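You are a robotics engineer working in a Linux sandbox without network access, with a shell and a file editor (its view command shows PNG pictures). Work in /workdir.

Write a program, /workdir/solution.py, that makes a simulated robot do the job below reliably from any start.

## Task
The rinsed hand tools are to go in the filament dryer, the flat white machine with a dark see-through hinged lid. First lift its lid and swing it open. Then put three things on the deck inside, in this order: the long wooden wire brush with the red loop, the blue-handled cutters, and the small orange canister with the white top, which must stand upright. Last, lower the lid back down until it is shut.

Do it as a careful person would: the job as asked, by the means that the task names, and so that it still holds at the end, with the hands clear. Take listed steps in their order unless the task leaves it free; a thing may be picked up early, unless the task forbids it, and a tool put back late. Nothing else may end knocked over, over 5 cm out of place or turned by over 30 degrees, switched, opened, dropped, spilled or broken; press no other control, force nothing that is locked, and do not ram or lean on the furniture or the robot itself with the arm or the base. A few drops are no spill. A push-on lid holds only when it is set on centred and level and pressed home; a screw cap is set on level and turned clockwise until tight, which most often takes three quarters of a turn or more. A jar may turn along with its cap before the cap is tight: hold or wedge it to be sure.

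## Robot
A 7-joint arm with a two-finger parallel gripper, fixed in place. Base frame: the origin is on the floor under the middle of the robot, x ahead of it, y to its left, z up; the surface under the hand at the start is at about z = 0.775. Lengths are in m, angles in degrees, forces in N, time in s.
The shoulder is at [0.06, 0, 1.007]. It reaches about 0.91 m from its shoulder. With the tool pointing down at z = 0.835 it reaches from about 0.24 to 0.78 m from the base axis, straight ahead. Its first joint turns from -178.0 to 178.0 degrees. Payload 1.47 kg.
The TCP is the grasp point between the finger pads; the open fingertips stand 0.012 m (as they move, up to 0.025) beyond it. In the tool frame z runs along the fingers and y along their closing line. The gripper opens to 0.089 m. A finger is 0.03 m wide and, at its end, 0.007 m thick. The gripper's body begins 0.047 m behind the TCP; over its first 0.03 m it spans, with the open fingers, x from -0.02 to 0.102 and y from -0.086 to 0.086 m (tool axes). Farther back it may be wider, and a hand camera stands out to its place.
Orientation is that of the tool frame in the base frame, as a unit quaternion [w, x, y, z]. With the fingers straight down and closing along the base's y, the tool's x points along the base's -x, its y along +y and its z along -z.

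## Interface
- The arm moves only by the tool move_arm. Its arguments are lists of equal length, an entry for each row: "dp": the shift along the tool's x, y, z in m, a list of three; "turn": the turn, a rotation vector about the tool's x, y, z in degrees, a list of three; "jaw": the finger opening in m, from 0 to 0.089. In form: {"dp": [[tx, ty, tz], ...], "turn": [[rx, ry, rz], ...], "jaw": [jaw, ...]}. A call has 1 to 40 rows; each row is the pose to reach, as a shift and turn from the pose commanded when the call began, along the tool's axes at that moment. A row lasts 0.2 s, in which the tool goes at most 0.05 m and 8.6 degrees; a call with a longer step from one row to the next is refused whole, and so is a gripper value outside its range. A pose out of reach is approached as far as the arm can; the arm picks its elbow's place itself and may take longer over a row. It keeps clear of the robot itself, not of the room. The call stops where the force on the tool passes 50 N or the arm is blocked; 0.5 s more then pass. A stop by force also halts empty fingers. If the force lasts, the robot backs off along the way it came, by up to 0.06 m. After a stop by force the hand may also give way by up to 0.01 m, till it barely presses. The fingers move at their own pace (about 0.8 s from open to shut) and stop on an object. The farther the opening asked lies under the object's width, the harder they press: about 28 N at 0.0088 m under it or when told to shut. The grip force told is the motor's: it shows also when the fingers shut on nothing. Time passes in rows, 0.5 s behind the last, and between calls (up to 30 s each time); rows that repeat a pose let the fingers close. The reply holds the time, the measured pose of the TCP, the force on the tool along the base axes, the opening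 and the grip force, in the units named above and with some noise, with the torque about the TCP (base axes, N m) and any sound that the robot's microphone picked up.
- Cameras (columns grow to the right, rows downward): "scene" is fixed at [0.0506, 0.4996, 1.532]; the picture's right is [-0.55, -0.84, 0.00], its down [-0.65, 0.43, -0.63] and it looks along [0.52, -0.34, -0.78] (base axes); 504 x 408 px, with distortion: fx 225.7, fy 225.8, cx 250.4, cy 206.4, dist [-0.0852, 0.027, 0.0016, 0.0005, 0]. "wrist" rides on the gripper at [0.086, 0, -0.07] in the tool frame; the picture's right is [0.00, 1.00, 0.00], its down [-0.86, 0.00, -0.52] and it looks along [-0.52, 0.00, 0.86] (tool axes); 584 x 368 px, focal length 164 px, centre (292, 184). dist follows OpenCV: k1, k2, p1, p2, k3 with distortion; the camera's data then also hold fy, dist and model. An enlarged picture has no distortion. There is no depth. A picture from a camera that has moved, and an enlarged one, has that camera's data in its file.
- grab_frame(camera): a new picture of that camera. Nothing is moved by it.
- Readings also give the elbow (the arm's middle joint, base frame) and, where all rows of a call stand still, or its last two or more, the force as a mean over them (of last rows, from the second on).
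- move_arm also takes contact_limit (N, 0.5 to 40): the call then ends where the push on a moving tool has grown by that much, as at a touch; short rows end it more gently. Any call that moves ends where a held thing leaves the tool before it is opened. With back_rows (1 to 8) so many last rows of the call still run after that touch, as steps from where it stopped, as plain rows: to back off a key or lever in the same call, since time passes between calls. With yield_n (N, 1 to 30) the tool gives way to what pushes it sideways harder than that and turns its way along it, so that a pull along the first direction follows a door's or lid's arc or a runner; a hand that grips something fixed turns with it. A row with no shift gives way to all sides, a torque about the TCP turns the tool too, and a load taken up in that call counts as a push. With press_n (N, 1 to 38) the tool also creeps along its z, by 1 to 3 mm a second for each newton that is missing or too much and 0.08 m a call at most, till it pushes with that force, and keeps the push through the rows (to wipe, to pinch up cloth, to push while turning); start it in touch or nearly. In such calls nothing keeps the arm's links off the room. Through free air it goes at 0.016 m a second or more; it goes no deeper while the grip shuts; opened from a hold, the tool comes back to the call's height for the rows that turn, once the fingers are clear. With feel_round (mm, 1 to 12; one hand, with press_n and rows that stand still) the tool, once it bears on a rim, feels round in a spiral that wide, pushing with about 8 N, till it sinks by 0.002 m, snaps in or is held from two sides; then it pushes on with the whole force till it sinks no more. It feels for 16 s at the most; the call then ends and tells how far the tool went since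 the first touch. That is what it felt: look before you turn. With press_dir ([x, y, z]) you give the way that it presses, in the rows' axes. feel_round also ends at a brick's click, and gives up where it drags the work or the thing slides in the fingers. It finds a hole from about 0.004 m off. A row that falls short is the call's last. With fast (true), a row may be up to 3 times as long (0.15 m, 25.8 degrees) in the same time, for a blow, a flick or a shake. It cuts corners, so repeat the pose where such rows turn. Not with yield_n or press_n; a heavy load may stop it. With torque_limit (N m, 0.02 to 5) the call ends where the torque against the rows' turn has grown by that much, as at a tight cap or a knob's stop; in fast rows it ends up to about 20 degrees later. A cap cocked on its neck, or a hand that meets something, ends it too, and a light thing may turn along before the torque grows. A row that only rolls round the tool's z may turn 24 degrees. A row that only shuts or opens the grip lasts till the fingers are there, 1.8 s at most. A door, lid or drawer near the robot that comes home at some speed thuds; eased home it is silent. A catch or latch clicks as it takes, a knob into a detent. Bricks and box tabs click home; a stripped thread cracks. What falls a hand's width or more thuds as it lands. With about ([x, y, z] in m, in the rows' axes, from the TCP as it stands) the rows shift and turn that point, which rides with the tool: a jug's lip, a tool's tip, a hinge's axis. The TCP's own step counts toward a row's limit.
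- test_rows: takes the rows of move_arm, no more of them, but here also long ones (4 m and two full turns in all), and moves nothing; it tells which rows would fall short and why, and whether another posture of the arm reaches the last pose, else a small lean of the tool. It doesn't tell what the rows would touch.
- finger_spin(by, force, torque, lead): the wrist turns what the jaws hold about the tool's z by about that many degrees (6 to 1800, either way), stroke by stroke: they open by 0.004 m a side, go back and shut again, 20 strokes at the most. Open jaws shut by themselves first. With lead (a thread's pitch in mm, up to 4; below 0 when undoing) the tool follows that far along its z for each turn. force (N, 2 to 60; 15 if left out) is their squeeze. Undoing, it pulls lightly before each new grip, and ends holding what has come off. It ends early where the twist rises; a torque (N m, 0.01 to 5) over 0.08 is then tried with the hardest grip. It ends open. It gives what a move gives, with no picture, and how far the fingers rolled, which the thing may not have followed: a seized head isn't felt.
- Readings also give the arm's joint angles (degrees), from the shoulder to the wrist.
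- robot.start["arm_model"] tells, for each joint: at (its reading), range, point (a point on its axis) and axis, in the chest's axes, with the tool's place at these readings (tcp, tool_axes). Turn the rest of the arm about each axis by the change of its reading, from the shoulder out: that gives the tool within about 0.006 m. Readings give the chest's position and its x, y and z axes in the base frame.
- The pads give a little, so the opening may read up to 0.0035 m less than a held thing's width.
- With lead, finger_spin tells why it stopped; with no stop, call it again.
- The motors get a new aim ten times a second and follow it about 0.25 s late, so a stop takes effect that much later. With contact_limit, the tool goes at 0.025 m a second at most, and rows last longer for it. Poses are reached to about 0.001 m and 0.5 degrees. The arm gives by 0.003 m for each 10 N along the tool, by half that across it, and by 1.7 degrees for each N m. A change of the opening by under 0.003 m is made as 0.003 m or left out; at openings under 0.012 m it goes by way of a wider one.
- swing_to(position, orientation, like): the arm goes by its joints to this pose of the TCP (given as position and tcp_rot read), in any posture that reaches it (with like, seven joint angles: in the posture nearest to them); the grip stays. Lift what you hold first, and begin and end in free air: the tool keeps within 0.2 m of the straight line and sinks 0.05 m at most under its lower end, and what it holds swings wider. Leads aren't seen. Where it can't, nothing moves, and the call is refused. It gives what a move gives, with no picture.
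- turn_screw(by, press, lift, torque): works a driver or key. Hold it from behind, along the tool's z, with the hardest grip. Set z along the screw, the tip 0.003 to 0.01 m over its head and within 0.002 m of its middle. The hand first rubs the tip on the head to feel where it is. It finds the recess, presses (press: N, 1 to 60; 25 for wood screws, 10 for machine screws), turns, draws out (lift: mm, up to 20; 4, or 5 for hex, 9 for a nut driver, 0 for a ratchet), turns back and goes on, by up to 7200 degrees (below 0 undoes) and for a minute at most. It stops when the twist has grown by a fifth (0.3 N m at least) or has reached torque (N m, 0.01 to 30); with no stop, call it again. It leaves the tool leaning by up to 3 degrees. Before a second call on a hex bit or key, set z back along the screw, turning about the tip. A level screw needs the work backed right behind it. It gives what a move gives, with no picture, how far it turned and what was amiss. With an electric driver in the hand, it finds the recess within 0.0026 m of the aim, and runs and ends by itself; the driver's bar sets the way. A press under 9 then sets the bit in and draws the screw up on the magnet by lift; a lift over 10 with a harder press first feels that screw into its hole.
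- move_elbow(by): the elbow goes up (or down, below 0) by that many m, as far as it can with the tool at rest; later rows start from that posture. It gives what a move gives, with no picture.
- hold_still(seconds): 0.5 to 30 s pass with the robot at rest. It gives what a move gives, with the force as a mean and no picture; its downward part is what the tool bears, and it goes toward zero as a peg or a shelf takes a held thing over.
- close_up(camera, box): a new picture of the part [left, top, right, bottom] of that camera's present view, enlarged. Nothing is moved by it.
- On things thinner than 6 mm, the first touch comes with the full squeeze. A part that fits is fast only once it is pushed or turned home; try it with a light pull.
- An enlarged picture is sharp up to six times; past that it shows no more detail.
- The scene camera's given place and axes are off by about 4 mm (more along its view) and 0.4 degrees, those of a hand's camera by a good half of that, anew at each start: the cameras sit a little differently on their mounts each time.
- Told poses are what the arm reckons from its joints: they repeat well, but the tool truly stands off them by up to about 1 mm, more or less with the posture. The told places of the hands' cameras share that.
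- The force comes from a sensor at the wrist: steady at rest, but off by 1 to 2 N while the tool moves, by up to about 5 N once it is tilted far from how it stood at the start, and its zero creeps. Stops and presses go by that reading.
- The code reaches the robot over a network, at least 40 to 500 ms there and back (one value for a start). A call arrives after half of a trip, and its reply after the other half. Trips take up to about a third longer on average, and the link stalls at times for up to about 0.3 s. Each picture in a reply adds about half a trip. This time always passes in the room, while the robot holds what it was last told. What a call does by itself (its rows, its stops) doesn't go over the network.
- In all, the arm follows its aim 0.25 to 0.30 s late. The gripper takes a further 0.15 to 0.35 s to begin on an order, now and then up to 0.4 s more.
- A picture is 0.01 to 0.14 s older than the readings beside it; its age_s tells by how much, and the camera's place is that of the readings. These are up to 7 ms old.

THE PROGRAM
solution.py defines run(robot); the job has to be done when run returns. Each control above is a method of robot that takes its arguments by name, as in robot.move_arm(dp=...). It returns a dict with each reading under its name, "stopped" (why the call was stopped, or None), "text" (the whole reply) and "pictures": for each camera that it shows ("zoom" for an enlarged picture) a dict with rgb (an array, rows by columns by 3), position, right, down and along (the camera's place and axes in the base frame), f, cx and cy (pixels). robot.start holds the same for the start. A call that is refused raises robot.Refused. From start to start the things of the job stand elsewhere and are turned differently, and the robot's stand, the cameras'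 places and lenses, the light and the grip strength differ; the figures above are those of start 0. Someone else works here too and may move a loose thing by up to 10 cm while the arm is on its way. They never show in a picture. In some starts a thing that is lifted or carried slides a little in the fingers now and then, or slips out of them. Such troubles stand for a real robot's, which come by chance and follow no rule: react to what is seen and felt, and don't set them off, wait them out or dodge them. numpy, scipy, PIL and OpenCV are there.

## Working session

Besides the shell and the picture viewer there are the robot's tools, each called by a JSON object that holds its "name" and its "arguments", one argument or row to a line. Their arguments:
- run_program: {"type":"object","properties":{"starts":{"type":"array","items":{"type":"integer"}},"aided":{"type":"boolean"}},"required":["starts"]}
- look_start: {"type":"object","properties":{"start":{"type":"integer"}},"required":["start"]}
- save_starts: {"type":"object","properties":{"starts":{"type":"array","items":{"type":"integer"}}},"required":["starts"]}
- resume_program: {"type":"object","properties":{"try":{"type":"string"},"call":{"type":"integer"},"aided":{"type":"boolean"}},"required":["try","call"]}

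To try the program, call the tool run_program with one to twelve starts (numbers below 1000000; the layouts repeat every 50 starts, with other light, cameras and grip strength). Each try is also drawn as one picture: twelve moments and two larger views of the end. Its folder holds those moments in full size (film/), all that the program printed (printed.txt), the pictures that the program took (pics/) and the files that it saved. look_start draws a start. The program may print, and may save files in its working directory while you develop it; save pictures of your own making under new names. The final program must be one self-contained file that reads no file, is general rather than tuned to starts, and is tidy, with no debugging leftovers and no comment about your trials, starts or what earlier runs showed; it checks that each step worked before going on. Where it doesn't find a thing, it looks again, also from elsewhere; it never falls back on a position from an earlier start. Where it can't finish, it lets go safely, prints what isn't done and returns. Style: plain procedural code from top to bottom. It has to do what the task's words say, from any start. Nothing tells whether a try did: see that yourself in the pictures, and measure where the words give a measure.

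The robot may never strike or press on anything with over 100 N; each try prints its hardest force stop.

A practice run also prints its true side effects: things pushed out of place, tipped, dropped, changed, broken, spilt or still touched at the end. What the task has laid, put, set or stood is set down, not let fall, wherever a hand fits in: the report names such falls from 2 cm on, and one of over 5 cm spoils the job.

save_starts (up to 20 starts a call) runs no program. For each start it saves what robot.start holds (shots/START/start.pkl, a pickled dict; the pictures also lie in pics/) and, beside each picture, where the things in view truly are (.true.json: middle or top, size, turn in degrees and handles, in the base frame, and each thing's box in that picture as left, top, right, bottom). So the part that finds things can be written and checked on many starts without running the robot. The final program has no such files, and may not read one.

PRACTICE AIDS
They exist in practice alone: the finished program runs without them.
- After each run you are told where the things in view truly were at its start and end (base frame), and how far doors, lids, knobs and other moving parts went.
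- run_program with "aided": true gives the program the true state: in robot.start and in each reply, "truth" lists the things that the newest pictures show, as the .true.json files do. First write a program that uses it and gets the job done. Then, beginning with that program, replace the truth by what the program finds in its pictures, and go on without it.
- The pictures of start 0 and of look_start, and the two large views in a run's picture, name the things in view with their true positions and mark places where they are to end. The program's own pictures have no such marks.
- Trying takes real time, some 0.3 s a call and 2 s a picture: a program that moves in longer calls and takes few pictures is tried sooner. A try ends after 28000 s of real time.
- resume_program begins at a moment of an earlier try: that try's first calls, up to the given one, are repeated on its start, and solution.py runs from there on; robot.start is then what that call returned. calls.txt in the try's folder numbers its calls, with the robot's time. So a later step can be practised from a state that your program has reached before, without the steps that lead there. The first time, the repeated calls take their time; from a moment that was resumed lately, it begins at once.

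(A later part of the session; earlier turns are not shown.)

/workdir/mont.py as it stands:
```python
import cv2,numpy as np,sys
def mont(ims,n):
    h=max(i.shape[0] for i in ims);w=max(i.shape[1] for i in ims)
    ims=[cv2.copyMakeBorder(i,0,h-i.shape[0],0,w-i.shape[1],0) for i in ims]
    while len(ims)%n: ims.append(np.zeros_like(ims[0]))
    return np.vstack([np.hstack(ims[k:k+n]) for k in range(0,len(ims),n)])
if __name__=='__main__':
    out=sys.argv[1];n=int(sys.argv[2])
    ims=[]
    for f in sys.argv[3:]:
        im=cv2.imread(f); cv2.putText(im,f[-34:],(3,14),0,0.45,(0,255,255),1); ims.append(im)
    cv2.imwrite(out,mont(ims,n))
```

```bash
cd /workdir && cmp solution.py final.py && wc solution.py && ls runs | tail -3
```

```text
 1604 10148 77820 solution.py
037_start332
037_start334
037_start338
```

{"name": "run_program", "arguments": {
  "starts": [40,41,42,43,44,45,46,47,48,49],
  "aided": false
}}

```text
start 40: the program ran to its end; ended at 324 s after 144 calls; force stops 0; side effects: none; picture: runs/038_start40/film.png
truly, at the start (base frame, m): filament dryer lid middle [0.47, -0.09, 0.888], turned to -0.0 degrees (shut 0.0, open 100.0); brass brush middle [0.673, 0.394, 0.788], turned 0.0 degrees; flush cutters middle [0.497, 0.287, 0.78], turned -81.0 degrees; spent desiccant canister middle [0.705, 0.189, 0.801], turned 15.0 degrees
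truly, at the end (base frame, m): filament dryer lid middle [0.47, -0.09, 0.888], turned to -0.0 degrees (shut 0.0, open 100.0); brass brush middle [0.473, -0.087, 0.837], turned 136.0 degrees; filament dryer deck top [0.465, -0.09, 0.826], turned 90.0 degrees; flush cutters middle [0.548, -0.115, 0.832], turned -13.0 degrees; spent desiccant canister middle [0.434, -0.05, 0.852], turned -108.0 degrees; flush cutters handle middle [0.494, -0.12, 0.832], turned to -0.0 degrees (shut 0.0, open 19.0); filament dryer middle [0.485, -0.09, 0.808], turned 90.0 degrees; filament dryer heat dial middle [0.623, -0.125, 0.824], turned to 0.0 degrees (shut 0.0, open 120.0); filament dryer power switch middle [0.63, -0.184, 0.822], turned to -0.0 degrees (shut 0.0, open 44.0); filament dryer plug middle [0.29, 0.01, 0.83], turned -6.0 degrees; untrimmed phone stand middle [0.72, -0.17, 0.815], turned 90.0 degrees; filament dryer cord middle [0.29, -0.137, 0.79]; empty spool middle [0.4, -0.384, 0.836], turned 10.0 degrees
truly, parts that move: filament dryer lid turns from 0 (shut) to 100 (open) degrees: -0 at the start, -0 to 89 on the way, -0 at the end; filament dryer heat dial turns from 0 (shut) to 120 (open) degrees: 0 at the start, 0 to 0 on the way, 0 at the end; filament dryer power switch turns from 0 (shut) to 44 (open) degrees: -0 at the start, -0 to -0 on the way, -0 at the end; winder take up turntable turns from 0 (shut) to 360 (open) degrees: -0 at the start, -0 to -0 on the way, -0 at the end; spool winder crank turns from 0 (shut) to 360 (open) degrees: -0 at the start, -0 to -0 on the way, -0 at the end; flush cutters handle turns from 0 (shut) to 19 (open) degrees: -0 at the start, -0 to -0 on the way, -0 at the end; filament dryer start button slides from 0 (shut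) to 4 (open) mm: -0 at the start, -0 to -0 on the way, -0 at the end
Done: the three things are in the dryer and its lid is shut.

start 41: the program ran to its end; ended at 273 s after 138 calls; force stops 0; side effects: none; picture: runs/038_start41/film.png
truly, at the start (base frame, m): filament dryer lid middle [0.47, -0.14, 0.888], turned to -0.0 degrees (shut 0.0, open 100.0); brass brush middle [0.673, 0.344, 0.788], turned 0.0 degrees; flush cutters middle [0.467, 0.165, 0.78], turned -163.0 degrees; spent desiccant canister middle [0.703, 0.081, 0.801], turned -13.0 degrees
truly, at the end (base frame, m): filament dryer lid middle [0.47, -0.14, 0.888], turned to -0.0 degrees (shut 0.0, open 100.0); brass brush middle [0.475, -0.136, 0.837], turned 136.0 degrees; filament dryer deck top [0.465, -0.14, 0.826], turned 90.0 degrees; flush cutters middle [0.386, -0.11, 0.832], turned 149.0 degrees; flush cutters handle middle [0.439, -0.122, 0.832], turned to -0.0 degrees (shut 0.0, open 19.0); filament dryer middle [0.485, -0.14, 0.808], turned 90.0 degrees; filament dryer heat dial middle [0.623, -0.175, 0.824], turned to 0.0 degrees (shut 0.0, open 120.0); filament dryer power switch middle [0.63, -0.234, 0.822], turned to -0.0 degrees (shut 0.0, open 44.0); empty spool middle [0.4, -0.434, 0.836], turned 10.0 degrees; filament dryer plug middle [0.29, -0.04, 0.83], turned -6.0 degrees; filament dryer cord middle [0.29, -0.187, 0.79]; untrimmed phone stand middle [0.72, -0.22, 0.815], turned 90.0 degrees; winder take up turntable middle [0.4, -0.434, 0.8], turned to -0.0 degrees (shut 0.0, open 360.0); purple filament spool middle [0.685, -0.405, 0.808], turned 0.0 degrees; spool winder crank middle [0.583, -0.55, 0.894], turned to -0.0 degrees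 (shut 0.0, open 360.0)
truly, parts that move: filament dryer lid turns from 0 (shut) to 100 (open) degrees: -0 at the start, -0 to 89.4 on the way, -0 at the end; filament dryer heat dial turns from 0 (shut) to 120 (open) degrees: 0 at the start, 0 to 0 on the way, 0 at the end; filament dryer power switch turns from 0 (shut) to 44 (open) degrees: -0 at the start, -0 to -0 on the way, -0 at the end; winder take up turntable turns from 0 (shut) to 360 (open) degrees: -0 at the start, -0 to -0 on the way, -0 at the end; spool winder crank turns from 0 (shut) to 360 (open) degrees: -0 at the start, -0 to -0 on the way, -0 at the end; flush cutters handle turns from 0 (shut) to 19 (open) degrees: -0 at the start, -0 to -0 on the way, -0 at the end; filament dryer start button slides from 0 (shut) to 4 (open) mm: -0 at the start, -0 to -0 on the way, -0 at the end
Done: the three things are in the dryer and its lid is shut.

start 42: the program ran to its end; ended at 291 s after 167 calls; force stops 0; side effects: none; picture: runs/038_start42/film.png
truly, at the start (base frame, m): filament dryer lid middle [0.431, 0.304, 0.888], turned to -0.0 degrees (shut 0.0, open 100.0); brass brush middle [0.233, 0.79, 0.788], turned 45.0 degrees; flush cutters middle [0.35, 0.518, 0.78], turned -56.0 degrees; spent desiccant canister middle [0.425, 0.677, 0.801], turned -142.0 degrees
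truly, at the end (base frame, m): filament dryer lid middle [0.431, 0.303, 0.888], turned to -0.0 degrees (shut 0.0, open 100.0); brass brush middle [0.431, 0.307, 0.837], turned -178.0 degrees; filament dryer deck top [0.428, 0.3, 0.826], turned 135.0 degrees; flush cutters middle [0.465, 0.278, 0.832], turned 165.0 degrees; spent desiccant canister middle [0.376, 0.303, 0.852], turned -3.0 degrees; flush cutters handle middle [0.519, 0.281, 0.832], turned to -0.0 degrees (shut 0.0, open 19.0); filament dryer heat dial middle [0.564, 0.387, 0.824], turned to 0.0 degrees (shut 0.0, open 120.0); filament dryer middle [0.442, 0.314, 0.808], turned 135.0 degrees; filament dryer power switch middle [0.611, 0.35, 0.822], turned to -0.0 degrees (shut 0.0, open 44.0); untrimmed phone stand middle [0.665, 0.424, 0.815], turned 135.0 degrees; empty spool middle [0.59, 0.047, 0.836], turned 55.0 degrees; filament dryer plug middle [0.233, 0.247, 0.83], turned 39.0 degrees; filament dryer cord middle [0.337, 0.143, 0.79]; winder take up turntable middle [0.59, 0.047, 0.8], turned to -0.0 degrees (shut 0.0, open 360.0); purple filament spool middle [0.771, 0.269, 0.808], turned 45.0 degrees; spool winder crank middle [0.801, 0.094, 0.894], turned to -0.0 degrees (shut 0.0, open 360.0)
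truly, parts that move: filament dryer lid turns from 0 (shut) to 100 (open) degrees: -0 at the start, -0 to 89.4 on the way, -0 at the end; winder take up turntable turns from 0 (shut) to 360 (open) degrees: -0 at the start, -0 to -0 on the way, -0 at the end; spool winder crank turns from 0 (shut) to 360 (open) degrees: -0 at the start, -0 to -0 on the way, -0 at the end; filament dryer heat dial turns from 0 (shut) to 120 (open) degrees: 0 at the start, 0 to 0 on the way, 0 at the end; filament dryer power switch turns from 0 (shut) to 44 (open) degrees: -0 at the start, -0 to -0 on the way, -0 at the end; flush cutters handle turns from 0 (shut) to 19 (open) degrees: -0 at the start, -0 to -0 on the way, -0 at the end; filament dryer start button slides from 0 (shut) to 4 (open) mm: -0 at the start, -0 to -0 on the way, -0 at the end
Done: the three things are in the dryer and its lid is shut.

start 43: the program ran to its end; ended at 312 s after 156 calls; force stops 0; side effects: none; picture: runs/038_start43/film.png
truly, at the start (base frame, m): filament dryer lid middle [0.52, -0.19, 0.888], turned to -0.0 degrees (shut 0.0, open 100.0); brass brush middle [0.723, 0.294, 0.788], turned 0.0 degrees; flush cutters middle [0.546, 0.015, 0.78], turned -111.0 degrees; spent desiccant canister middle [0.854, 0.175, 0.801], turned 60.0 degrees; filament dryer plug middle [0.34, -0.09, 0.83], turned -6.0 degrees; filament dryer middle [0.535, -0.19, 0.808], turned 90.0 degrees; filament dryer cord middle [0.34, -0.237, 0.79]
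truly, at the end (base frame, m): filament dryer lid middle [0.519, -0.19, 0.888], turned to -0.0 degrees (shut 0.0, open 100.0); brass brush middle [0.51, -0.199, 0.837], turned -43.0 degrees; filament dryer deck top [0.515, -0.19, 0.826], turned 90.0 degrees; flush cutters middle [0.595, -0.221, 0.832], turned -29.0 degrees; spent desiccant canister middle [0.475, -0.151, 0.852], turned -155.0 degrees; flush cutters handle middle [0.541, -0.211, 0.832], turned to -0.0 degrees (shut 0.0, open 19.0); filament dryer heat dial middle [0.673, -0.225, 0.824], turned to 0.0 degrees (shut 0.0, open 120.0); filament dryer middle [0.534, -0.19, 0.808], turned 90.0 degrees; filament dryer power switch middle [0.68, -0.284, 0.822], turned to -0.0 degrees (shut 0.0, open 44.0); filament dryer plug middle [0.34, -0.09, 0.83], turned -6.0 degrees; untrimmed phone stand middle [0.77, -0.27, 0.815], turned 90.0 degrees; filament dryer cord middle [0.34, -0.237, 0.79]
truly, parts that move: filament dryer lid turns from 0 (shut) to 100 (open) degrees: -0 at the start, -0 to 89.3 on the way, -0 at the end; flush cutters handle turns from 0 (shut) to 19 (open) degrees: -0 at the start, -0 to -0 on the way, -0 at the end; filament dryer heat dial turns from 0 (shut) to 120 (open) degrees: 0 at the start, 0 to 0 on the way, 0 at the end; filament dryer power switch turns from 0 (shut) to 44 (open) degrees: -0 at the start, -0 to -0 on the way, -0 at the end; winder take up turntable turns from 0 (shut) to 360 (open) degrees: -0 at the start, -0 to -0 on the way, -0 at the end; spool winder crank turns from 0 (shut) to 360 (open) degrees: -0 at the start, -0 to -0 on the way, -0 at the end; filament dryer start button slides from 0 (shut) to 4 (open) mm: -0 at the start, -0 to -0 on the way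, -0 at the end
Done: the three things are in the dryer and its lid is shut.

start 44: the program ran to its end; ended at 283 s after 139 calls; force stops 0; side effects: none; picture: runs/038_start44/film.png
truly, at the start (base frame, m): filament dryer lid middle [0.47, -0.19, 0.888], turned to -0.0 degrees (shut 0.0, open 100.0); brass brush middle [0.673, 0.294, 0.788], turned 0.0 degrees; flush cutters middle [0.502, 0.121, 0.78], turned 72.0 degrees; spent desiccant canister middle [0.735, 0.087, 0.801], turned -15.0 degrees; isopropyl bottle cap middle [0.343, 0.212, 0.928], turned 91.0 degrees
truly, at the end (base frame, m): filament dryer lid middle [0.47, -0.19, 0.888], turned to -0.0 degrees (shut 0.0, open 100.0); brass brush middle [0.474, -0.185, 0.837], turned 136.0 degrees; filament dryer deck top [0.465, -0.19, 0.826], turned 90.0 degrees; flush cutters middle [0.546, -0.213, 0.832], turned -13.0 degrees; spent desiccant canister middle [0.433, -0.149, 0.852], turned -118.0 degrees; flush cutters handle middle [0.492, -0.218, 0.832], turned to -0.0 degrees (shut 0.0, open 19.0); filament dryer middle [0.485, -0.19, 0.808], turned 90.0 degrees; filament dryer heat dial middle [0.623, -0.226, 0.824], turned to 0.0 degrees (shut 0.0, open 120.0); filament dryer power switch middle [0.63, -0.284, 0.822], turned to -0.0 degrees (shut 0.0, open 44.0); filament dryer plug middle [0.29, -0.09, 0.83], turned -6.0 degrees; untrimmed phone stand middle [0.72, -0.27, 0.815], turned 90.0 degrees; filament dryer cord middle [0.29, -0.237, 0.79]; isopropyl bottle cap middle [0.343, 0.212, 0.928], turned 91.0 degrees
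truly, parts that move: filament dryer lid turns from 0 (shut) to 100 (open) degrees: -0 at the start, -0 to 89.4 on the way, -0 at the end; flush cutters handle turns from 0 (shut) to 19 (open) degrees: -0 at the start, -0 to -0 on the way, -0 at the end; winder take up turntable turns from 0 (shut) to 360 (open) degrees: -0 at the start, -0 to -0 on the way, -0 at the end; spool winder crank turns from 0 (shut) to 360 (open) degrees: -0 at the start, -0 to -0 on the way, -0 at the end; filament dryer heat dial turns from 0 (shut) to 120 (open) degrees: 0 at the start, 0 to 0 on the way, 0 at the end; filament dryer power switch turns from 0 (shut) to 44 (open) degrees: -0 at the start, -0 to -0 on the way, -0 at the end; filament dryer start button slides from 0 (shut) to 4 (open) mm: -0 at the start, -0 to -0 on the way, -0 at the end
Done: the three things are in the dryer and its lid is shut.

start 45: the program ran to its end; ended at 345 s after 204 calls; force stops 0; side effects: none; picture: runs/038_start45/film.png
truly, at the start (base frame, m): filament dryer lid middle [0.466, 0.268, 0.888], turned to -0.0 degrees (shut 0.0, open 100.0); brass brush middle [0.269, 0.755, 0.788], turned 45.0 degrees; flush cutters middle [0.522, 0.566, 0.78], turned -151.0 degrees; spent desiccant canister middle [0.486, 0.702, 0.801], turned -117.0 degrees; isopropyl bottle cap middle [0.093, 0.463, 0.928], turned 136.0 degrees; filament dryer plug middle [0.269, 0.212, 0.83], turned 39.0 degrees; isopropyl bottle middle [0.093, 0.463, 0.854], turned 136.0 degrees
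truly, at the end (base frame, m): filament dryer lid middle [0.466, 0.266, 0.888], turned to -0.0 degrees (shut 0.0, open 100.0); brass brush middle [0.466, 0.271, 0.837], turned -178.0 degrees; filament dryer deck top [0.463, 0.263, 0.826], turned 136.0 degrees; flush cutters middle [0.54, 0.304, 0.832], turned 32.0 degrees; spent desiccant canister middle [0.412, 0.268, 0.852], turned -41.0 degrees; flush cutters handle middle [0.506, 0.262, 0.832], turned to -0.0 degrees (shut 0.0, open 19.0); filament dryer middle [0.477, 0.277, 0.808], turned 136.0 degrees; filament dryer heat dial middle [0.599, 0.351, 0.824], turned to 0.0 degrees (shut 0.0, open 120.0); filament dryer power switch middle [0.646, 0.315, 0.822], turned to -0.0 degrees (shut 0.0, open 44.0); filament dryer plug middle [0.269, 0.212, 0.83], turned 39.0 degrees; untrimmed phone stand middle [0.7, 0.389, 0.815], turned 135.0 degrees; filament dryer cord middle [0.373, 0.107, 0.79]; isopropyl bottle cap middle [0.093, 0.463, 0.928], turned 136.0 degrees
truly, parts that move: filament dryer lid turns from 0 (shut) to 100 (open) degrees: -0 at the start, -0 to 89.3 on the way, -0 at the end; winder take up turntable turns from 0 (shut) to 360 (open) degrees: -0 at the start, -0 to -0 on the way, -0 at the end; filament dryer heat dial turns from 0 (shut) to 120 (open) degrees: 0 at the start, 0 to 0 on the way, 0 at the end; filament dryer power switch turns from 0 (shut) to 44 (open) degrees: -0 at the start, -0 to -0 on the way, -0 at the end; flush cutters handle turns from 0 (shut) to 19 (open) degrees: -0 at the start, -0 to -0 on the way, -0 at the end; filament dryer start button slides from 0 (shut) to 4 (open) mm: -0 at the start, -0 to -0 on the way, -0 at the end; spool winder crank turns from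 0 (shut) to 360 (open) degrees: -0 at the start, -0 to -0 on the way, -0 at the end; winder supply turntable turns from 0 (shut) to 360 (open) degrees: 0 at the start, 0 to 0 on the way, 0 at the end
Done: the three things are in the dryer and its lid is shut.

start 46: the program ran to its end; ended at 363 s after 161 calls; force stops 0; side effects: none; picture: runs/038_start46/film.png
truly, at the start (base frame, m): filament dryer lid middle [0.42, -0.24, 0.888], turned to -0.0 degrees (shut 0.0, open 100.0); brass brush middle [0.623, 0.244, 0.788], turned 0.0 degrees; flush cutters middle [0.763, -0.007, 0.78], turned 8.0 degrees; spent desiccant canister middle [0.566, -0.048, 0.801], turned -157.0 degrees; filament dryer plug middle [0.24, -0.14, 0.83], turned -6.0 degrees; filament dryer middle [0.435, -0.24, 0.808], turned 90.0 degrees; isopropyl bottle cap middle [0.293, 0.162, 0.928], turned 91.0 degrees
truly, at the end (base frame, m): filament dryer lid middle [0.42, -0.24, 0.888], turned to -0.0 degrees (shut 0.0, open 100.0); brass brush middle [0.418, -0.242, 0.837], turned -44.0 degrees; filament dryer deck top [0.415, -0.24, 0.826], turned 90.0 degrees; flush cutters middle [0.412, -0.282, 0.832], turned 119.0 degrees; spent desiccant canister middle [0.473, -0.271, 0.852], turned 124.0 degrees; flush cutters handle middle [0.452, -0.319, 0.832], turned to -0.0 degrees (shut 0.0, open 19.0); filament dryer heat dial middle [0.573, -0.275, 0.824], turned to 0.0 degrees (shut 0.0, open 120.0); filament dryer middle [0.435, -0.24, 0.808], turned 90.0 degrees; filament dryer power switch middle [0.58, -0.334, 0.822], turned to -0.0 degrees (shut 0.0, open 44.0); filament dryer plug middle [0.24, -0.14, 0.83], turned -6.0 degrees; untrimmed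 phone stand middle [0.67, -0.32, 0.815], turned 90.0 degrees; filament dryer cord middle [0.24, -0.287, 0.79]; empty spool middle [0.35, -0.534, 0.836], turned 10.0 degrees
truly, parts that move: filament dryer lid turns from 0 (shut) to 100 (open) degrees: -0 at the start, -0 to 89.3 on the way, -0 at the end; filament dryer heat dial turns from 0 (shut) to 120 (open) degrees: 0 at the start, 0 to 0 on the way, 0 at the end; filament dryer power switch turns from 0 (shut) to 44 (open) degrees: -0 at the start, -0 to -0 on the way, -0 at the end; winder take up turntable turns from 0 (shut) to 360 (open) degrees: -0 at the start, -0 to -0 on the way, -0 at the end; spool winder crank turns from 0 (shut) to 360 (open) degrees: -0 at the start, -0 to -0 on the way, -0 at the end; flush cutters handle turns from 0 (shut) to 19 (open) degrees: -0 at the start, -0 to -0 on the way, -0 at the end; filament dryer start button slides from 0 (shut) to 4 (open) mm: -0 at the start, -0 to -0 on the way, -0 at the end; winder supply turntable turns from 0 (shut) to 360 (open) degrees: 0 at the start, 0 to 0 on the way, 0 at the end
Done: the three things are in the dryer and its lid is shut.

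start 47: the program ran to its end; ended at 285 s after 153 calls; force stops 0; side effects: none; picture: runs/038_start47/film.png
truly, at the start (base frame, m): filament dryer lid middle [0.431, 0.304, 0.888], turned to -0.0 degrees (shut 0.0, open 100.0); brass brush middle [0.233, 0.79, 0.788], turned 45.0 degrees; flush cutters middle [0.44, 0.655, 0.78], turned -171.0 degrees; spent desiccant canister middle [0.265, 0.636, 0.801], turned 56.0 degrees; filament dryer plug middle [0.233, 0.247, 0.83], turned 39.0 degrees; filament dryer cord middle [0.337, 0.143, 0.79]; filament dryer middle [0.442, 0.314, 0.808], turned 135.0 degrees
truly, at the end (base frame, m): filament dryer lid middle [0.431, 0.304, 0.888], turned to -0.0 degrees (shut 0.0, open 100.0); brass brush middle [0.431, 0.305, 0.837], turned -179.0 degrees; flush cutters middle [0.385, 0.317, 0.832], turned -29.0 degrees; filament dryer heat dial middle [0.565, 0.387, 0.824], turned to 0.0 degrees (shut 0.0, open 120.0); filament dryer middle [0.442, 0.314, 0.808], turned 135.0 degrees; filament dryer power switch middle [0.611, 0.35, 0.822], turned to -0.0 degrees (shut 0.0, open 44.0); flush cutters handle middle [0.332, 0.327, 0.832], turned to -0.0 degrees (shut 0.0, open 19.0); untrimmed phone stand middle [0.665, 0.424, 0.815], turned 135.0 degrees; filament dryer plug middle [0.233, 0.247, 0.83], turned 39.0 degrees; empty spool middle [0.59, 0.047, 0.836], turned 55.0 degrees; filament dryer cord middle [0.337, 0.144, 0.79]; winder take up turntable middle [0.59, 0.047, 0.8], turned to -0.0 degrees (shut 0.0, open 360.0); purple filament spool middle [0.771, 0.269, 0.808], turned 45.0 degrees; spool winder crank middle [0.801, 0.094, 0.894], turned to -0.0 degrees (shut 0.0,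 open 360.0)
truly, parts that move: filament dryer lid turns from 0 (shut) to 100 (open) degrees: -0 at the start, -0 to 89.3 on the way, -0 at the end; winder take up turntable turns from 0 (shut) to 360 (open) degrees: -0 at the start, -0 to -0 on the way, -0 at the end; spool winder crank turns from 0 (shut) to 360 (open) degrees: -0 at the start, -0 to -0 on the way, -0 at the end; filament dryer heat dial turns from 0 (shut) to 120 (open) degrees: 0 at the start, 0 to 0 on the way, 0 at the end; filament dryer power switch turns from 0 (shut) to 44 (open) degrees: -0 at the start, -0 to -0 on the way, -0 at the end; flush cutters handle turns from 0 (shut) to 19 (open) degrees: -0 at the start, -0 to -0 on the way, -0 at the end; filament dryer start button slides from 0 (shut) to 4 (open) mm: -0 at the start, -0 to -0 on the way, -0 at the end
Done: the three things are in the dryer and its lid is shut.

start 48: the program ran to its end; ended at 325 s after 163 calls; force stops 0; side effects: none; picture: runs/038_start48/film.png
truly, at the start (base frame, m): filament dryer lid middle [0.537, 0.268, 0.888], turned to -0.0 degrees (shut 0.0, open 100.0); brass brush middle [0.339, 0.755, 0.788], turned 45.0 degrees; flush cutters middle [0.246, 0.363, 0.78], turned -13.0 degrees; spent desiccant canister middle [0.475, 0.741, 0.801], turned 113.0 degrees; filament dryer plug middle [0.339, 0.212, 0.83], turned 39.0 degrees
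truly, at the end (base frame, m): filament dryer lid middle [0.537, 0.268, 0.888], turned to -0.0 degrees (shut 0.0, open 100.0); brass brush middle [0.538, 0.273, 0.837], turned -179.0 degrees; filament dryer deck top [0.534, 0.265, 0.826], turned 135.0 degrees; flush cutters middle [0.458, 0.232, 0.832], turned -167.0 degrees; spent desiccant canister middle [0.596, 0.257, 0.852], turned -22.0 degrees; flush cutters handle middle [0.503, 0.261, 0.832], turned to -0.0 degrees (shut 0.0, open 19.0); filament dryer middle [0.548, 0.279, 0.808], turned 135.0 degrees; filament dryer heat dial middle [0.671, 0.352, 0.824], turned to 0.0 degrees (shut 0.0, open 120.0); filament dryer plug middle [0.339, 0.212, 0.83], turned 39.0 degrees; filament dryer power switch middle [0.717, 0.315, 0.822], turned to -0.0 degrees (shut 0.0, open 44.0); filament dryer cord middle [0.443, 0.108, 0.79]; isopropyl bottle cap middle [0.163, 0.463, 0.928], turned 136.0 degrees; untrimmed phone stand middle [0.771, 0.389, 0.815], turned 135.0 degrees
truly, parts that move: filament dryer lid turns from 0 (shut) to 100 (open) degrees: -0 at the start, -0 to 89.6 on the way, -0 at the end; winder take up turntable turns from 0 (shut) to 360 (open) degrees: -0 at the start, -0 to -0 on the way, -0 at the end; spool winder crank turns from 0 (shut) to 360 (open) degrees: -0 at the start, -0 to -0 on the way, -0 at the end; filament dryer heat dial turns from 0 (shut) to 120 (open) degrees: 0 at the start, 0 to 0 on the way, 0 at the end; filament dryer power switch turns from 0 (shut) to 44 (open) degrees: -0 at the start, -0 to -0 on the way, -0 at the end; flush cutters handle turns from 0 (shut) to 19 (open) degrees: -0 at the start, -0 to -0 on the way, -0 at the end; filament dryer start button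 slides from 0 (shut) to 4 (open) mm: -0 at the start, -0 to -0 on the way, -0 at the end
Done: the three things are in the dryer and its lid is shut.

start 49: the program ran to its end; ended at 300 s after 167 calls; force stops 0; side effects: none; picture: runs/038_start49/film.png
truly, at the start (base frame, m): filament dryer lid middle [0.431, 0.304, 0.888], turned to -0.0 degrees (shut 0.0, open 100.0); brass brush middle [0.233, 0.79, 0.788], turned 45.0 degrees; flush cutters middle [0.258, 0.484, 0.78], turned -140.0 degrees; spent desiccant canister middle [0.427, 0.744, 0.801], turned -140.0 degrees; isopropyl bottle cap middle [0.057, 0.498, 0.928], turned 136.0 degrees; isopropyl bottle middle [0.057, 0.498, 0.854], turned 136.0 degrees; filament dryer plug middle [0.233, 0.247, 0.83], turned 39.0 degrees
truly, at the end (base frame, m): filament dryer lid middle [0.431, 0.303, 0.888], turned to -0.0 degrees (shut 0.0, open 100.0); brass brush middle [0.435, 0.309, 0.837], turned 91.0 degrees; filament dryer deck top [0.428, 0.3, 0.826], turned 135.0 degrees; flush cutters middle [0.406, 0.226, 0.832], turned 179.0 degrees; spent desiccant canister middle [0.432, 0.362, 0.852], turned 85.0 degrees; flush cutters handle middle [0.458, 0.243, 0.832], turned to -0.0 degrees (shut 0.0, open 19.0); filament dryer middle [0.442, 0.313, 0.808], turned 135.0 degrees; filament dryer start button middle [0.466, 0.478, 0.819], slid to -0.0 (shut 0.0, open 0.004); filament dryer heat dial middle [0.564, 0.387, 0.824], turned to 0.0 degrees (shut 0.0, open 120.0); filament dryer power switch middle [0.611, 0.35, 0.822], turned to -0.0 degrees (shut 0.0, open 44.0); filament dryer plug middle [0.233, 0.247, 0.83], turned 39.0 degrees; untrimmed phone stand middle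 [0.665, 0.424, 0.815], turned 135.0 degrees; filament dryer cord middle [0.337, 0.143, 0.79]; isopropyl bottle cap middle [0.057, 0.498, 0.928], turned 136.0 degrees
truly, parts that move: filament dryer lid turns from 0 (shut) to 100 (open) degrees: -0 at the start, -0 to 89.2 on the way, -0 at the end; flush cutters handle turns from 0 (shut) to 19 (open) degrees: -0 at the start, -0 to -0 on the way, -0 at the end; filament dryer start button slides from 0 (shut) to 4 (open) mm: -0 at the start, -0 to -0 on the way, -0 at the end; filament dryer heat dial turns from 0 (shut) to 120 (open) degrees: 0 at the start, 0 to 0 on the way, 0 at the end; filament dryer power switch turns from 0 (shut) to 44 (open) degrees: -0 at the start, -0 to -0 on the way, -0 at the end; winder take up turntable turns from 0 (shut) to 360 (open) degrees: -0 at the start, -0 to -0 on the way, -0 at the end; spool winder crank turns from 0 (shut) to 360 (open) degrees: -0 at the start, -0 to -0 on the way, -0 at the end; winder supply turntable turns from 0 (shut) to 360 (open) degrees: 0 at the start, 0 to 0 on the way, 0 at the end
Done: the three things are in the dryer and its lid is shut.
```

```bash
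cd /workdir && for s in 40 41 42 43 44 45 46 47 48 49; do echo "== $s: $(ls runs/038_start$s/pics/*.png | wc -l) pics; $(ls runs/038_start$s)"; cat runs/038_start$s/printed.txt; done; ls runs/038_start47/pics | grep png; head -50 runs/038_start47/calls.txt
```

```text
== 40: 25 pics; calls.txt
film
film.png
pics
printed.txt
solution.py
Done: the three things are in the dryer and its lid is shut.
== 41: 25 pics; calls.txt
film
film.png
pics
printed.txt
solution.py
Done: the three things are in the dryer and its lid is shut.
== 42: 30 pics; calls.txt
film
film.png
pics
printed.txt
solution.py
Done: the three things are in the dryer and its lid is shut.
== 43: 29 pics; calls.txt
film
film.png
pics
printed.txt
solution.py
Done: the three things are in the dryer and its lid is shut.
== 44: 25 pics; calls.txt
film
film.png
pics
printed.txt
solution.py
Done: the three things are in the dryer and its lid is shut.
== 45: 41 pics; calls.txt
film
film.png
pics
printed.txt
solution.py
Done: the three things are in the dryer and its lid is shut.
== 46: 33 pics; calls.txt
film
film.png
pics
printed.txt
solution.py
Done: the three things are in the dryer and its lid is shut.
== 47: 25 pics; calls.txt
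film
film.png
pics
printed.txt
solution.py
Done: the three things are in the dryer and its lid is shut.
== 48: 27 pics; calls.txt
film
film.png
pics
printed.txt
solution.py
Done: the three things are in the dryer and its lid is shut.
== 49: 35 pics; calls.txt
film
film.png
pics
printed.txt
solution.py
Done: the three things are in the dryer and its lid is shut.
000_scene.png
000_wrist.png
002_wrist.png
006_wrist.png
008_wrist.png
009_zoom.png
013_wrist.png
014_zoom.png
042_wrist.png
051_wrist.png
067_wrist.png
068_zoom.png
075_wrist.png
092_wrist.png
100_wrist.png
107_wrist.png
108_zoom.png
125_wrist.png
134_wrist.png
135_zoom.png
138_wrist.png
154_wrist.png
161_wrist.png
162_zoom.png
184_wrist.png
1 1.7 s swing_to
2 1.8 s grab_frame
3 4.9 s swing_to
4 7.6 s swing_to
5 7.7 s grab_frame
6 10.3 s swing_to
7 10.4 s grab_frame
8 11.5 s close_up
9 14.4 s swing_to
10 15.7 s swing_to
11 15.8 s grab_frame
12 16.9 s close_up
13 20.4 s swing_to
14 21.9 s swing_to
15 24.3 s move_arm
16 25.2 s move_arm
17 27.9 s move_arm
18 29.4 s move_arm
19 33.1 s move_arm
20 36.9 s move_arm
21 40.6 s move_arm
22 44.4 s move_arm
23 48.1 s move_arm
24 51.0 s move_arm
25 53.1 s move_arm
26 55.4 s move_arm
27 56.9 s move_arm
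28 58.6 s move_arm
29 60.5 s swing_to
30 61.8 s swing_to
31 63.1 s swing_to
32 64.4 s swing_to
33 64.5 s grab_frame
34 73.0 s swing_to
35 74.6 s swing_to
36 76.4 s swing_to
37 78.3 s swing_to
38 79.5 s swing_to
39 80.8 s swing_to
40 81.0 s grab_frame
41 83.0 s move_arm
42 83.8 s move_arm
43 86.7 s move_arm
44 88.0 s move_arm
45 94.4 s move_arm
46 95.9 s move_arm
47 97.2 s move_arm
48 99.2 s move_arm
49 100.8 s move_arm
50 102.5 s swing_to
```

View /workdir/runs/038_start47/film.png

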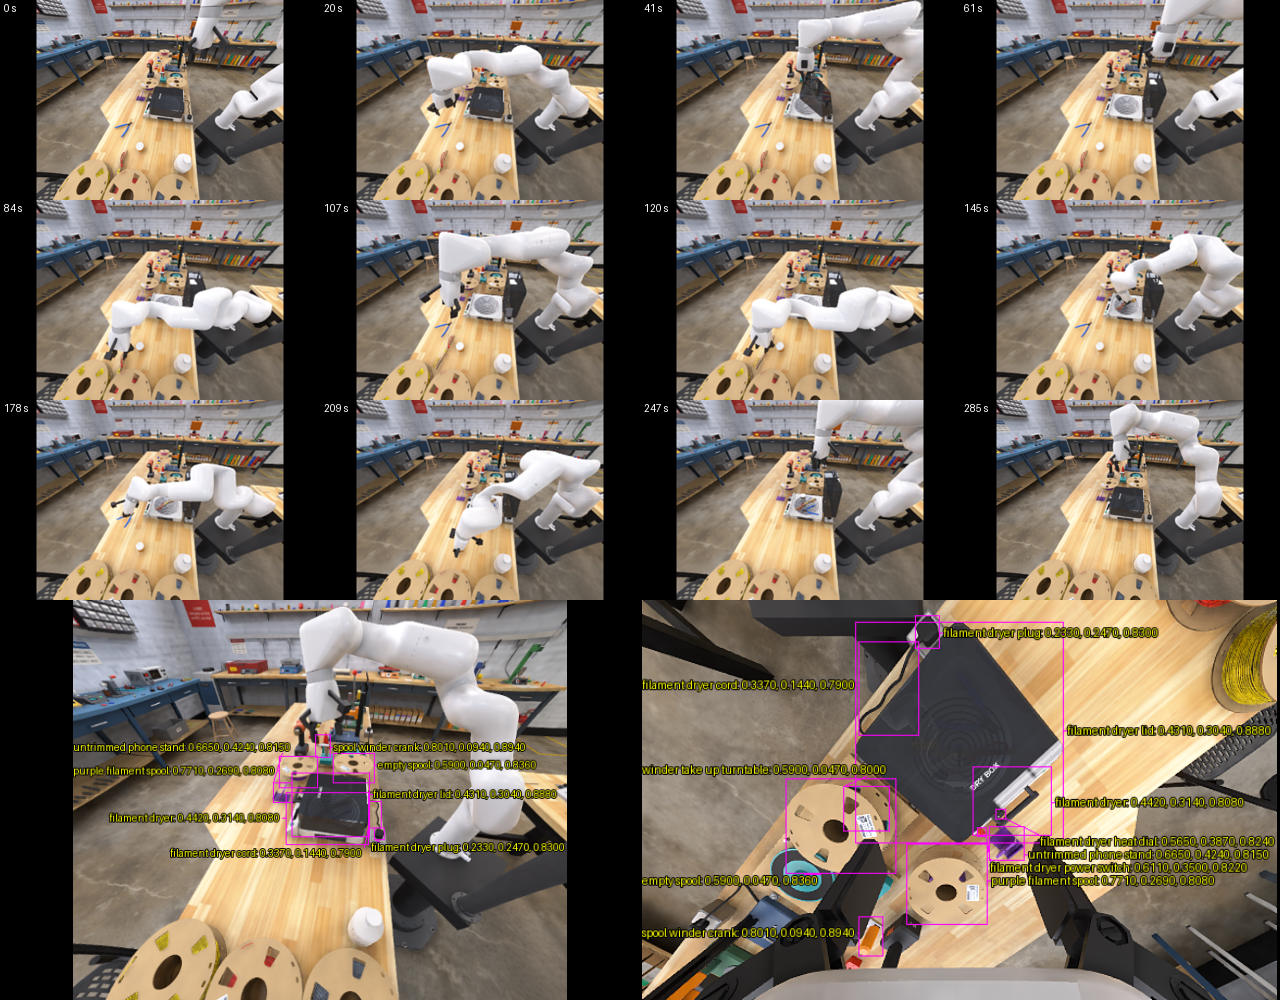

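```bash
cd /workdir && F=""; for s in 40 41 42 43 44 45 46 47 48 49; do z=$(ls runs/038_start$s/pics/*_zoom.png | tail -1); echo $z; F="$F $z"; done; python3 mont.py v/m.png 4 $F; python3 -c "
from PIL import Image; print(Image.open('v/m.png').size)"; for s in 40 41 42 43 44 45 46 47 48 49; do echo "== $s: $(ls runs/038_start$s/pics | grep png | sed 's/.png//; s/_wrist/w/; s/_zoom/z/; s/_scene/s/' | tr '\n' ' ')"; done
```

```text
runs/038_start40/pics/154_zoom.png
runs/038_start41/pics/143_zoom.png
runs/038_start42/pics/178_zoom.png
runs/038_start43/pics/167_zoom.png
runs/038_start44/pics/146_zoom.png
runs/038_start45/pics/218_zoom.png
runs/038_start46/pics/173_zoom.png
runs/038_start47/pics/162_zoom.png
runs/038_start48/pics/175_zoom.png
runs/038_start49/pics/176_zoom.png
(2336, 1104)
== 40: 000s 000w 006w 009w 013w 014z 018w 019z 046w 051w 067w 068z 071w 089w 096w 100w 101z 117w 124w 125z 130w 146w 153w 154z 177w 
== 41: 000s 000w 003w 006w 009w 010z 013w 014z 039w 044w 059w 060z 063w 080w 087w 091w 092z 108w 115w 116z 120w 135w 142w 143z 166w 
== 42: 000s 000w 003w 007w 010w 011z 015w 016z 043w 050w 066w 067z 076w 093w 101w 102z 106w 107z 118w 119z 122w 123z 139w 147w 148z 154w 169w 177w 178z 200w 
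== 43: 000s 000w 003w 007w 011w 012z 015w 016z 042w 047w 062w 063z 066w 077w 078z 081w 097w 104w 105z 108w 109z 125w 133w 134z 139w 158w 166w 167z 189w 
== 44: 000s 000w 006w 009w 012w 013z 016w 017z 044w 048w 062w 063z 067w 084w 091w 094w 095z 111w 118w 119z 122w 138w 145w 146z 168w 
== 45: 000s 000w 003w 006w 009w 010z 013w 014z 015z 020w 021z 025w 026z 030w 031z 059w 065w 081w 082z 086w 105w 113w 119w 120z 134w 135z 140w 141z 157w 165w 166z 173w 188w 189z 191w 192z 209w 210z 217w 218z 240w 
== 46: 000s 000w 006w 009w 012w 015w 016z 020w 021z 025w 026z 030w 031z 057w 061w 075w 076z 079w 089w 090z 095w 111w 118w 122w 123z 139w 146w 147z 149w 165w 172w 173z 194w 
== 47: 000s 000w 002w 006w 008w 009z 013w 014z 042w 051w 067w 068z 075w 092w 100w 107w 108z 125w 134w 135z 138w 154w 161w 162z 184w 
== 48: 000s 000w 002w 005w 007w 008z 011w 012z 016w 044w 051w 067w 071w 082w 086w 102w 110w 118w 119z 135w 142w 143z 149w 167w 174w 175z 198w 
== 49: 000s 000w 004w 007w 009w 010z 013w 014z 015z 016z 020w 021z 024w 026w 027z 054w 062w 079w 080z 086w 102w 109w 110z 114w 115z 131w 138w 139z 146w 149w 166w 167z 175w 176z 199w 
```

View /workdir/v/m.png

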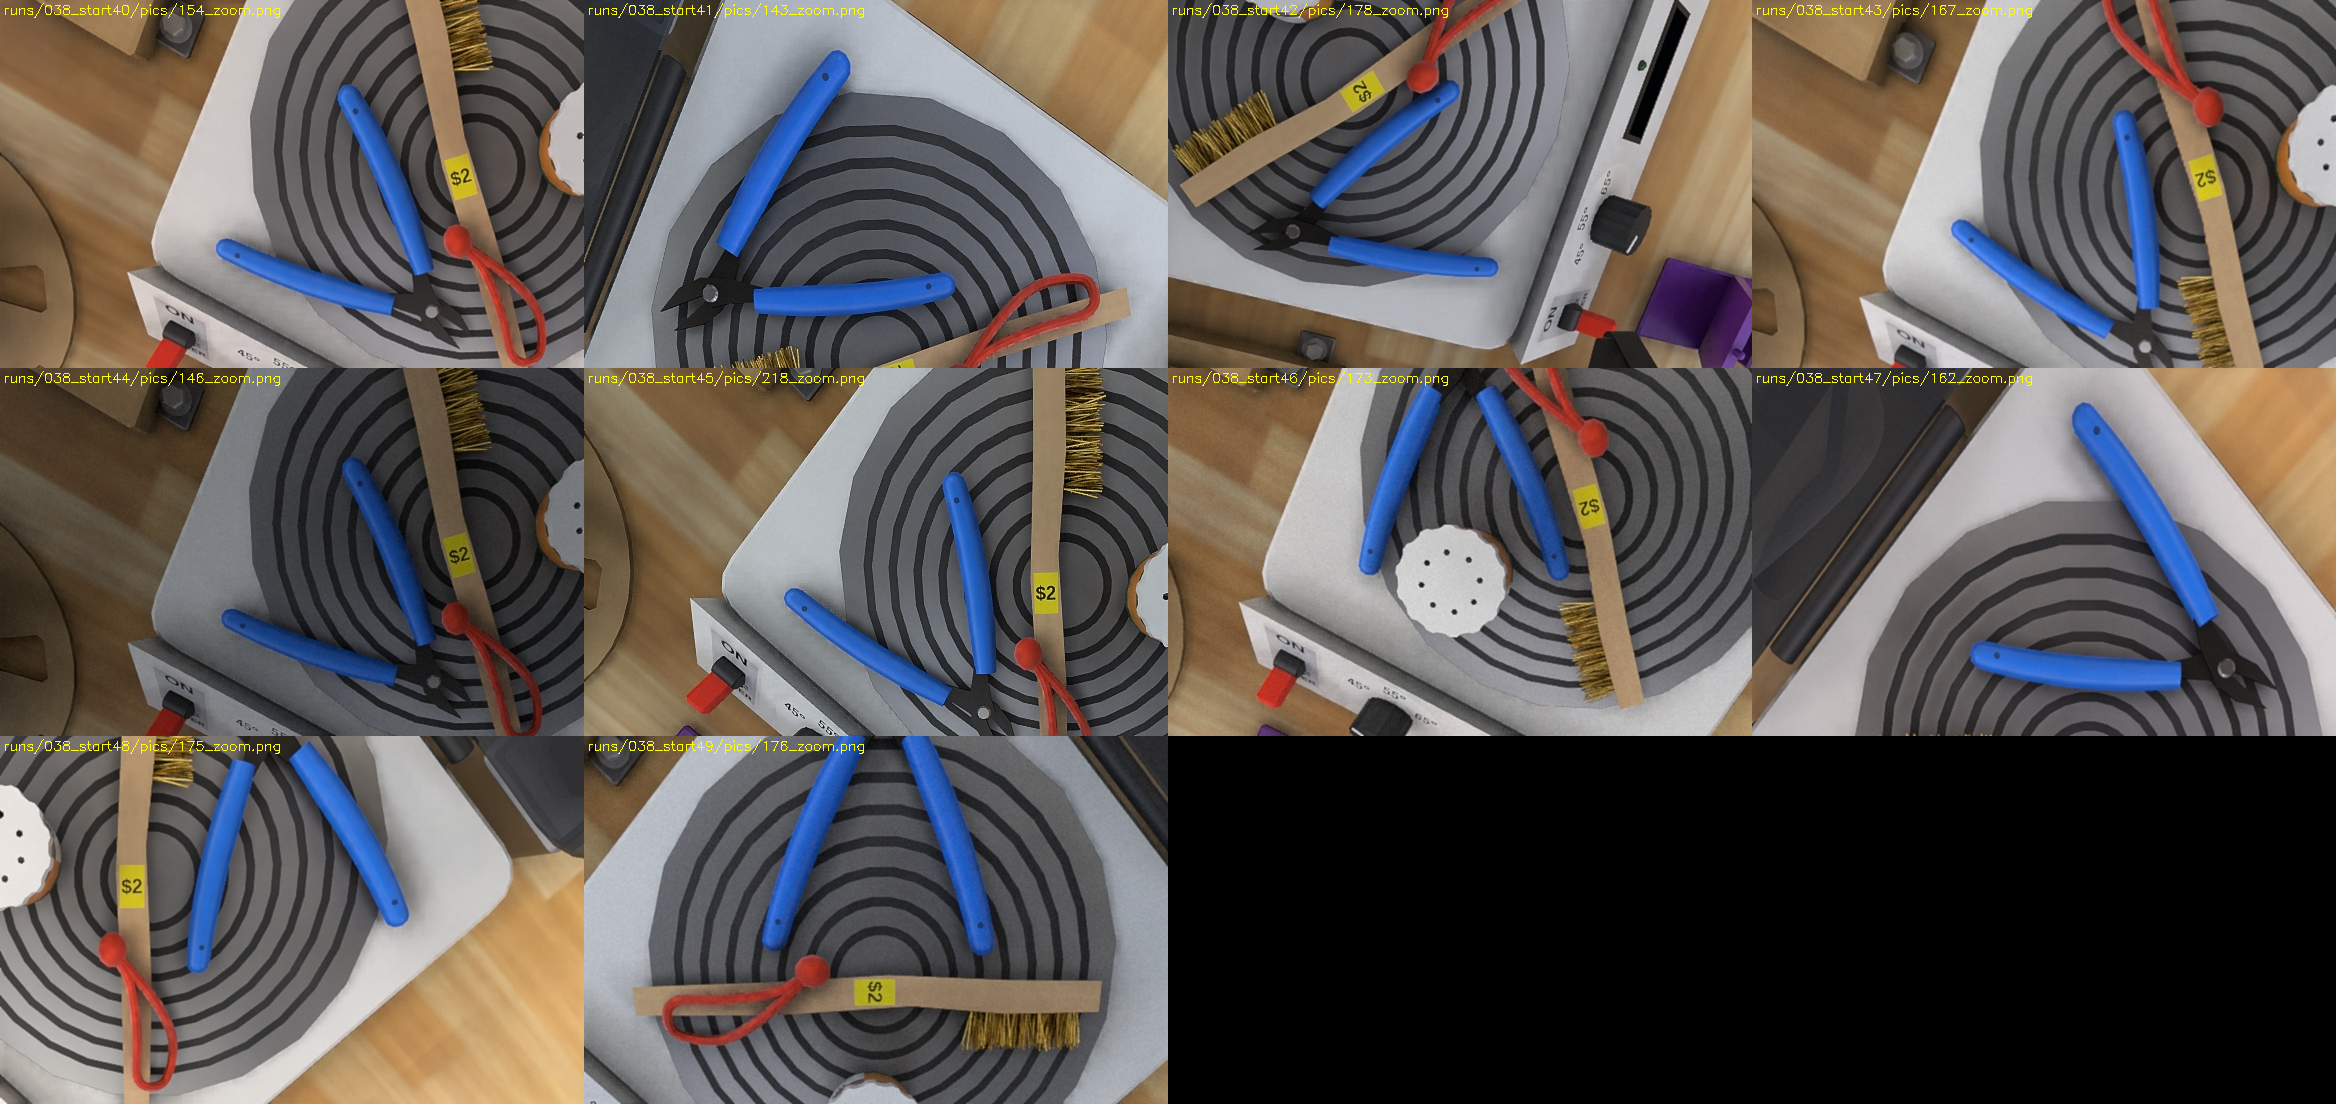

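```bash
cd /workdir && grep -n "^def " solution.py | tail -50; sed -n '/^def run/,$p' solution.py
```

```text
920:def find(job, view, shape, middle, reach, least=FOUND):
947:def same_place(thing, other):
952:def remember(job, thing):
957:def sight(job, thing):
970:def take_stock(job, view, middle, reach):
978:def note_bare_bench(job, view):
985:def clearly_seen(job, shape):
989:def overview(job, place, sought):
1002:def search(job, shape):
1017:def survey(job):
1032:def look_at_deck(job):
1046:def look_at_lid(job):
1053:def glance_at_deck(job):
1062:def all_inside(job):
1074:def handle_poses(job, angle, side, lean, pitch, follow):
1081:def reach_handle(job, goal):
1094:def force(job):
1098:def held_angle(job, give):
1104:def swing_lid(job, goal):
1135:def open_lid(job):
1144:def shut_lid(job):
1159:def wall_gap(job, shape, p, R):
1167:def on_deck(thing):
1171:def deck_rest(thing):
1176:def lies_well(job, thing):
1187:def count_laid(job):
1193:def deck_spots(job, thing):
1209:def bench_spots(job, thing, rest, count):
1235:def rate_places(job, thing, hold_p, hold_R):
1257:def grip_poses(thing, grip, flip, lean, roll):
1269:def hold_of(thing, grip, flip, lean, roll):
1280:def draw_length(job, thing):
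1288:def lift_poses(job, thing, p, R, pitch, swing):
1302:def pick_ways(job, thing):
1311:def turns_over(thing, ways):
1317:def rate_picks(job, thing, ways):
1351:def holds(job, shape):
1355:def let_go(job):
1364:def approach(job, thing):
1387:def drag_clear(job, thing):
1414:def pick_up(job, thing):
1441:def put_down(job, shape, height):
1455:def turn_over(job, hold):
1480:def carry(job, hold):
1496:def in_the_way(job, thing):
1511:def lay_next(job):
1544:def load_deck(job):
1557:def begin(robot):
1582:def give_up(job, reason):
1592:def run(robot):
def run(robot):
    job = begin(robot)
    try:
        survey(job)
        for _ in range(3):
            open_lid(job)
            load_deck(job)
            if shut_lid(job) and all_inside(job):
                print("Done: the three things are in the dryer and its lid is shut.")
                return
        give_up(job, "the lid would not shut on the three things")
    except (Unfinished, robot.Refused) as reason:
        give_up(job, reason)
```

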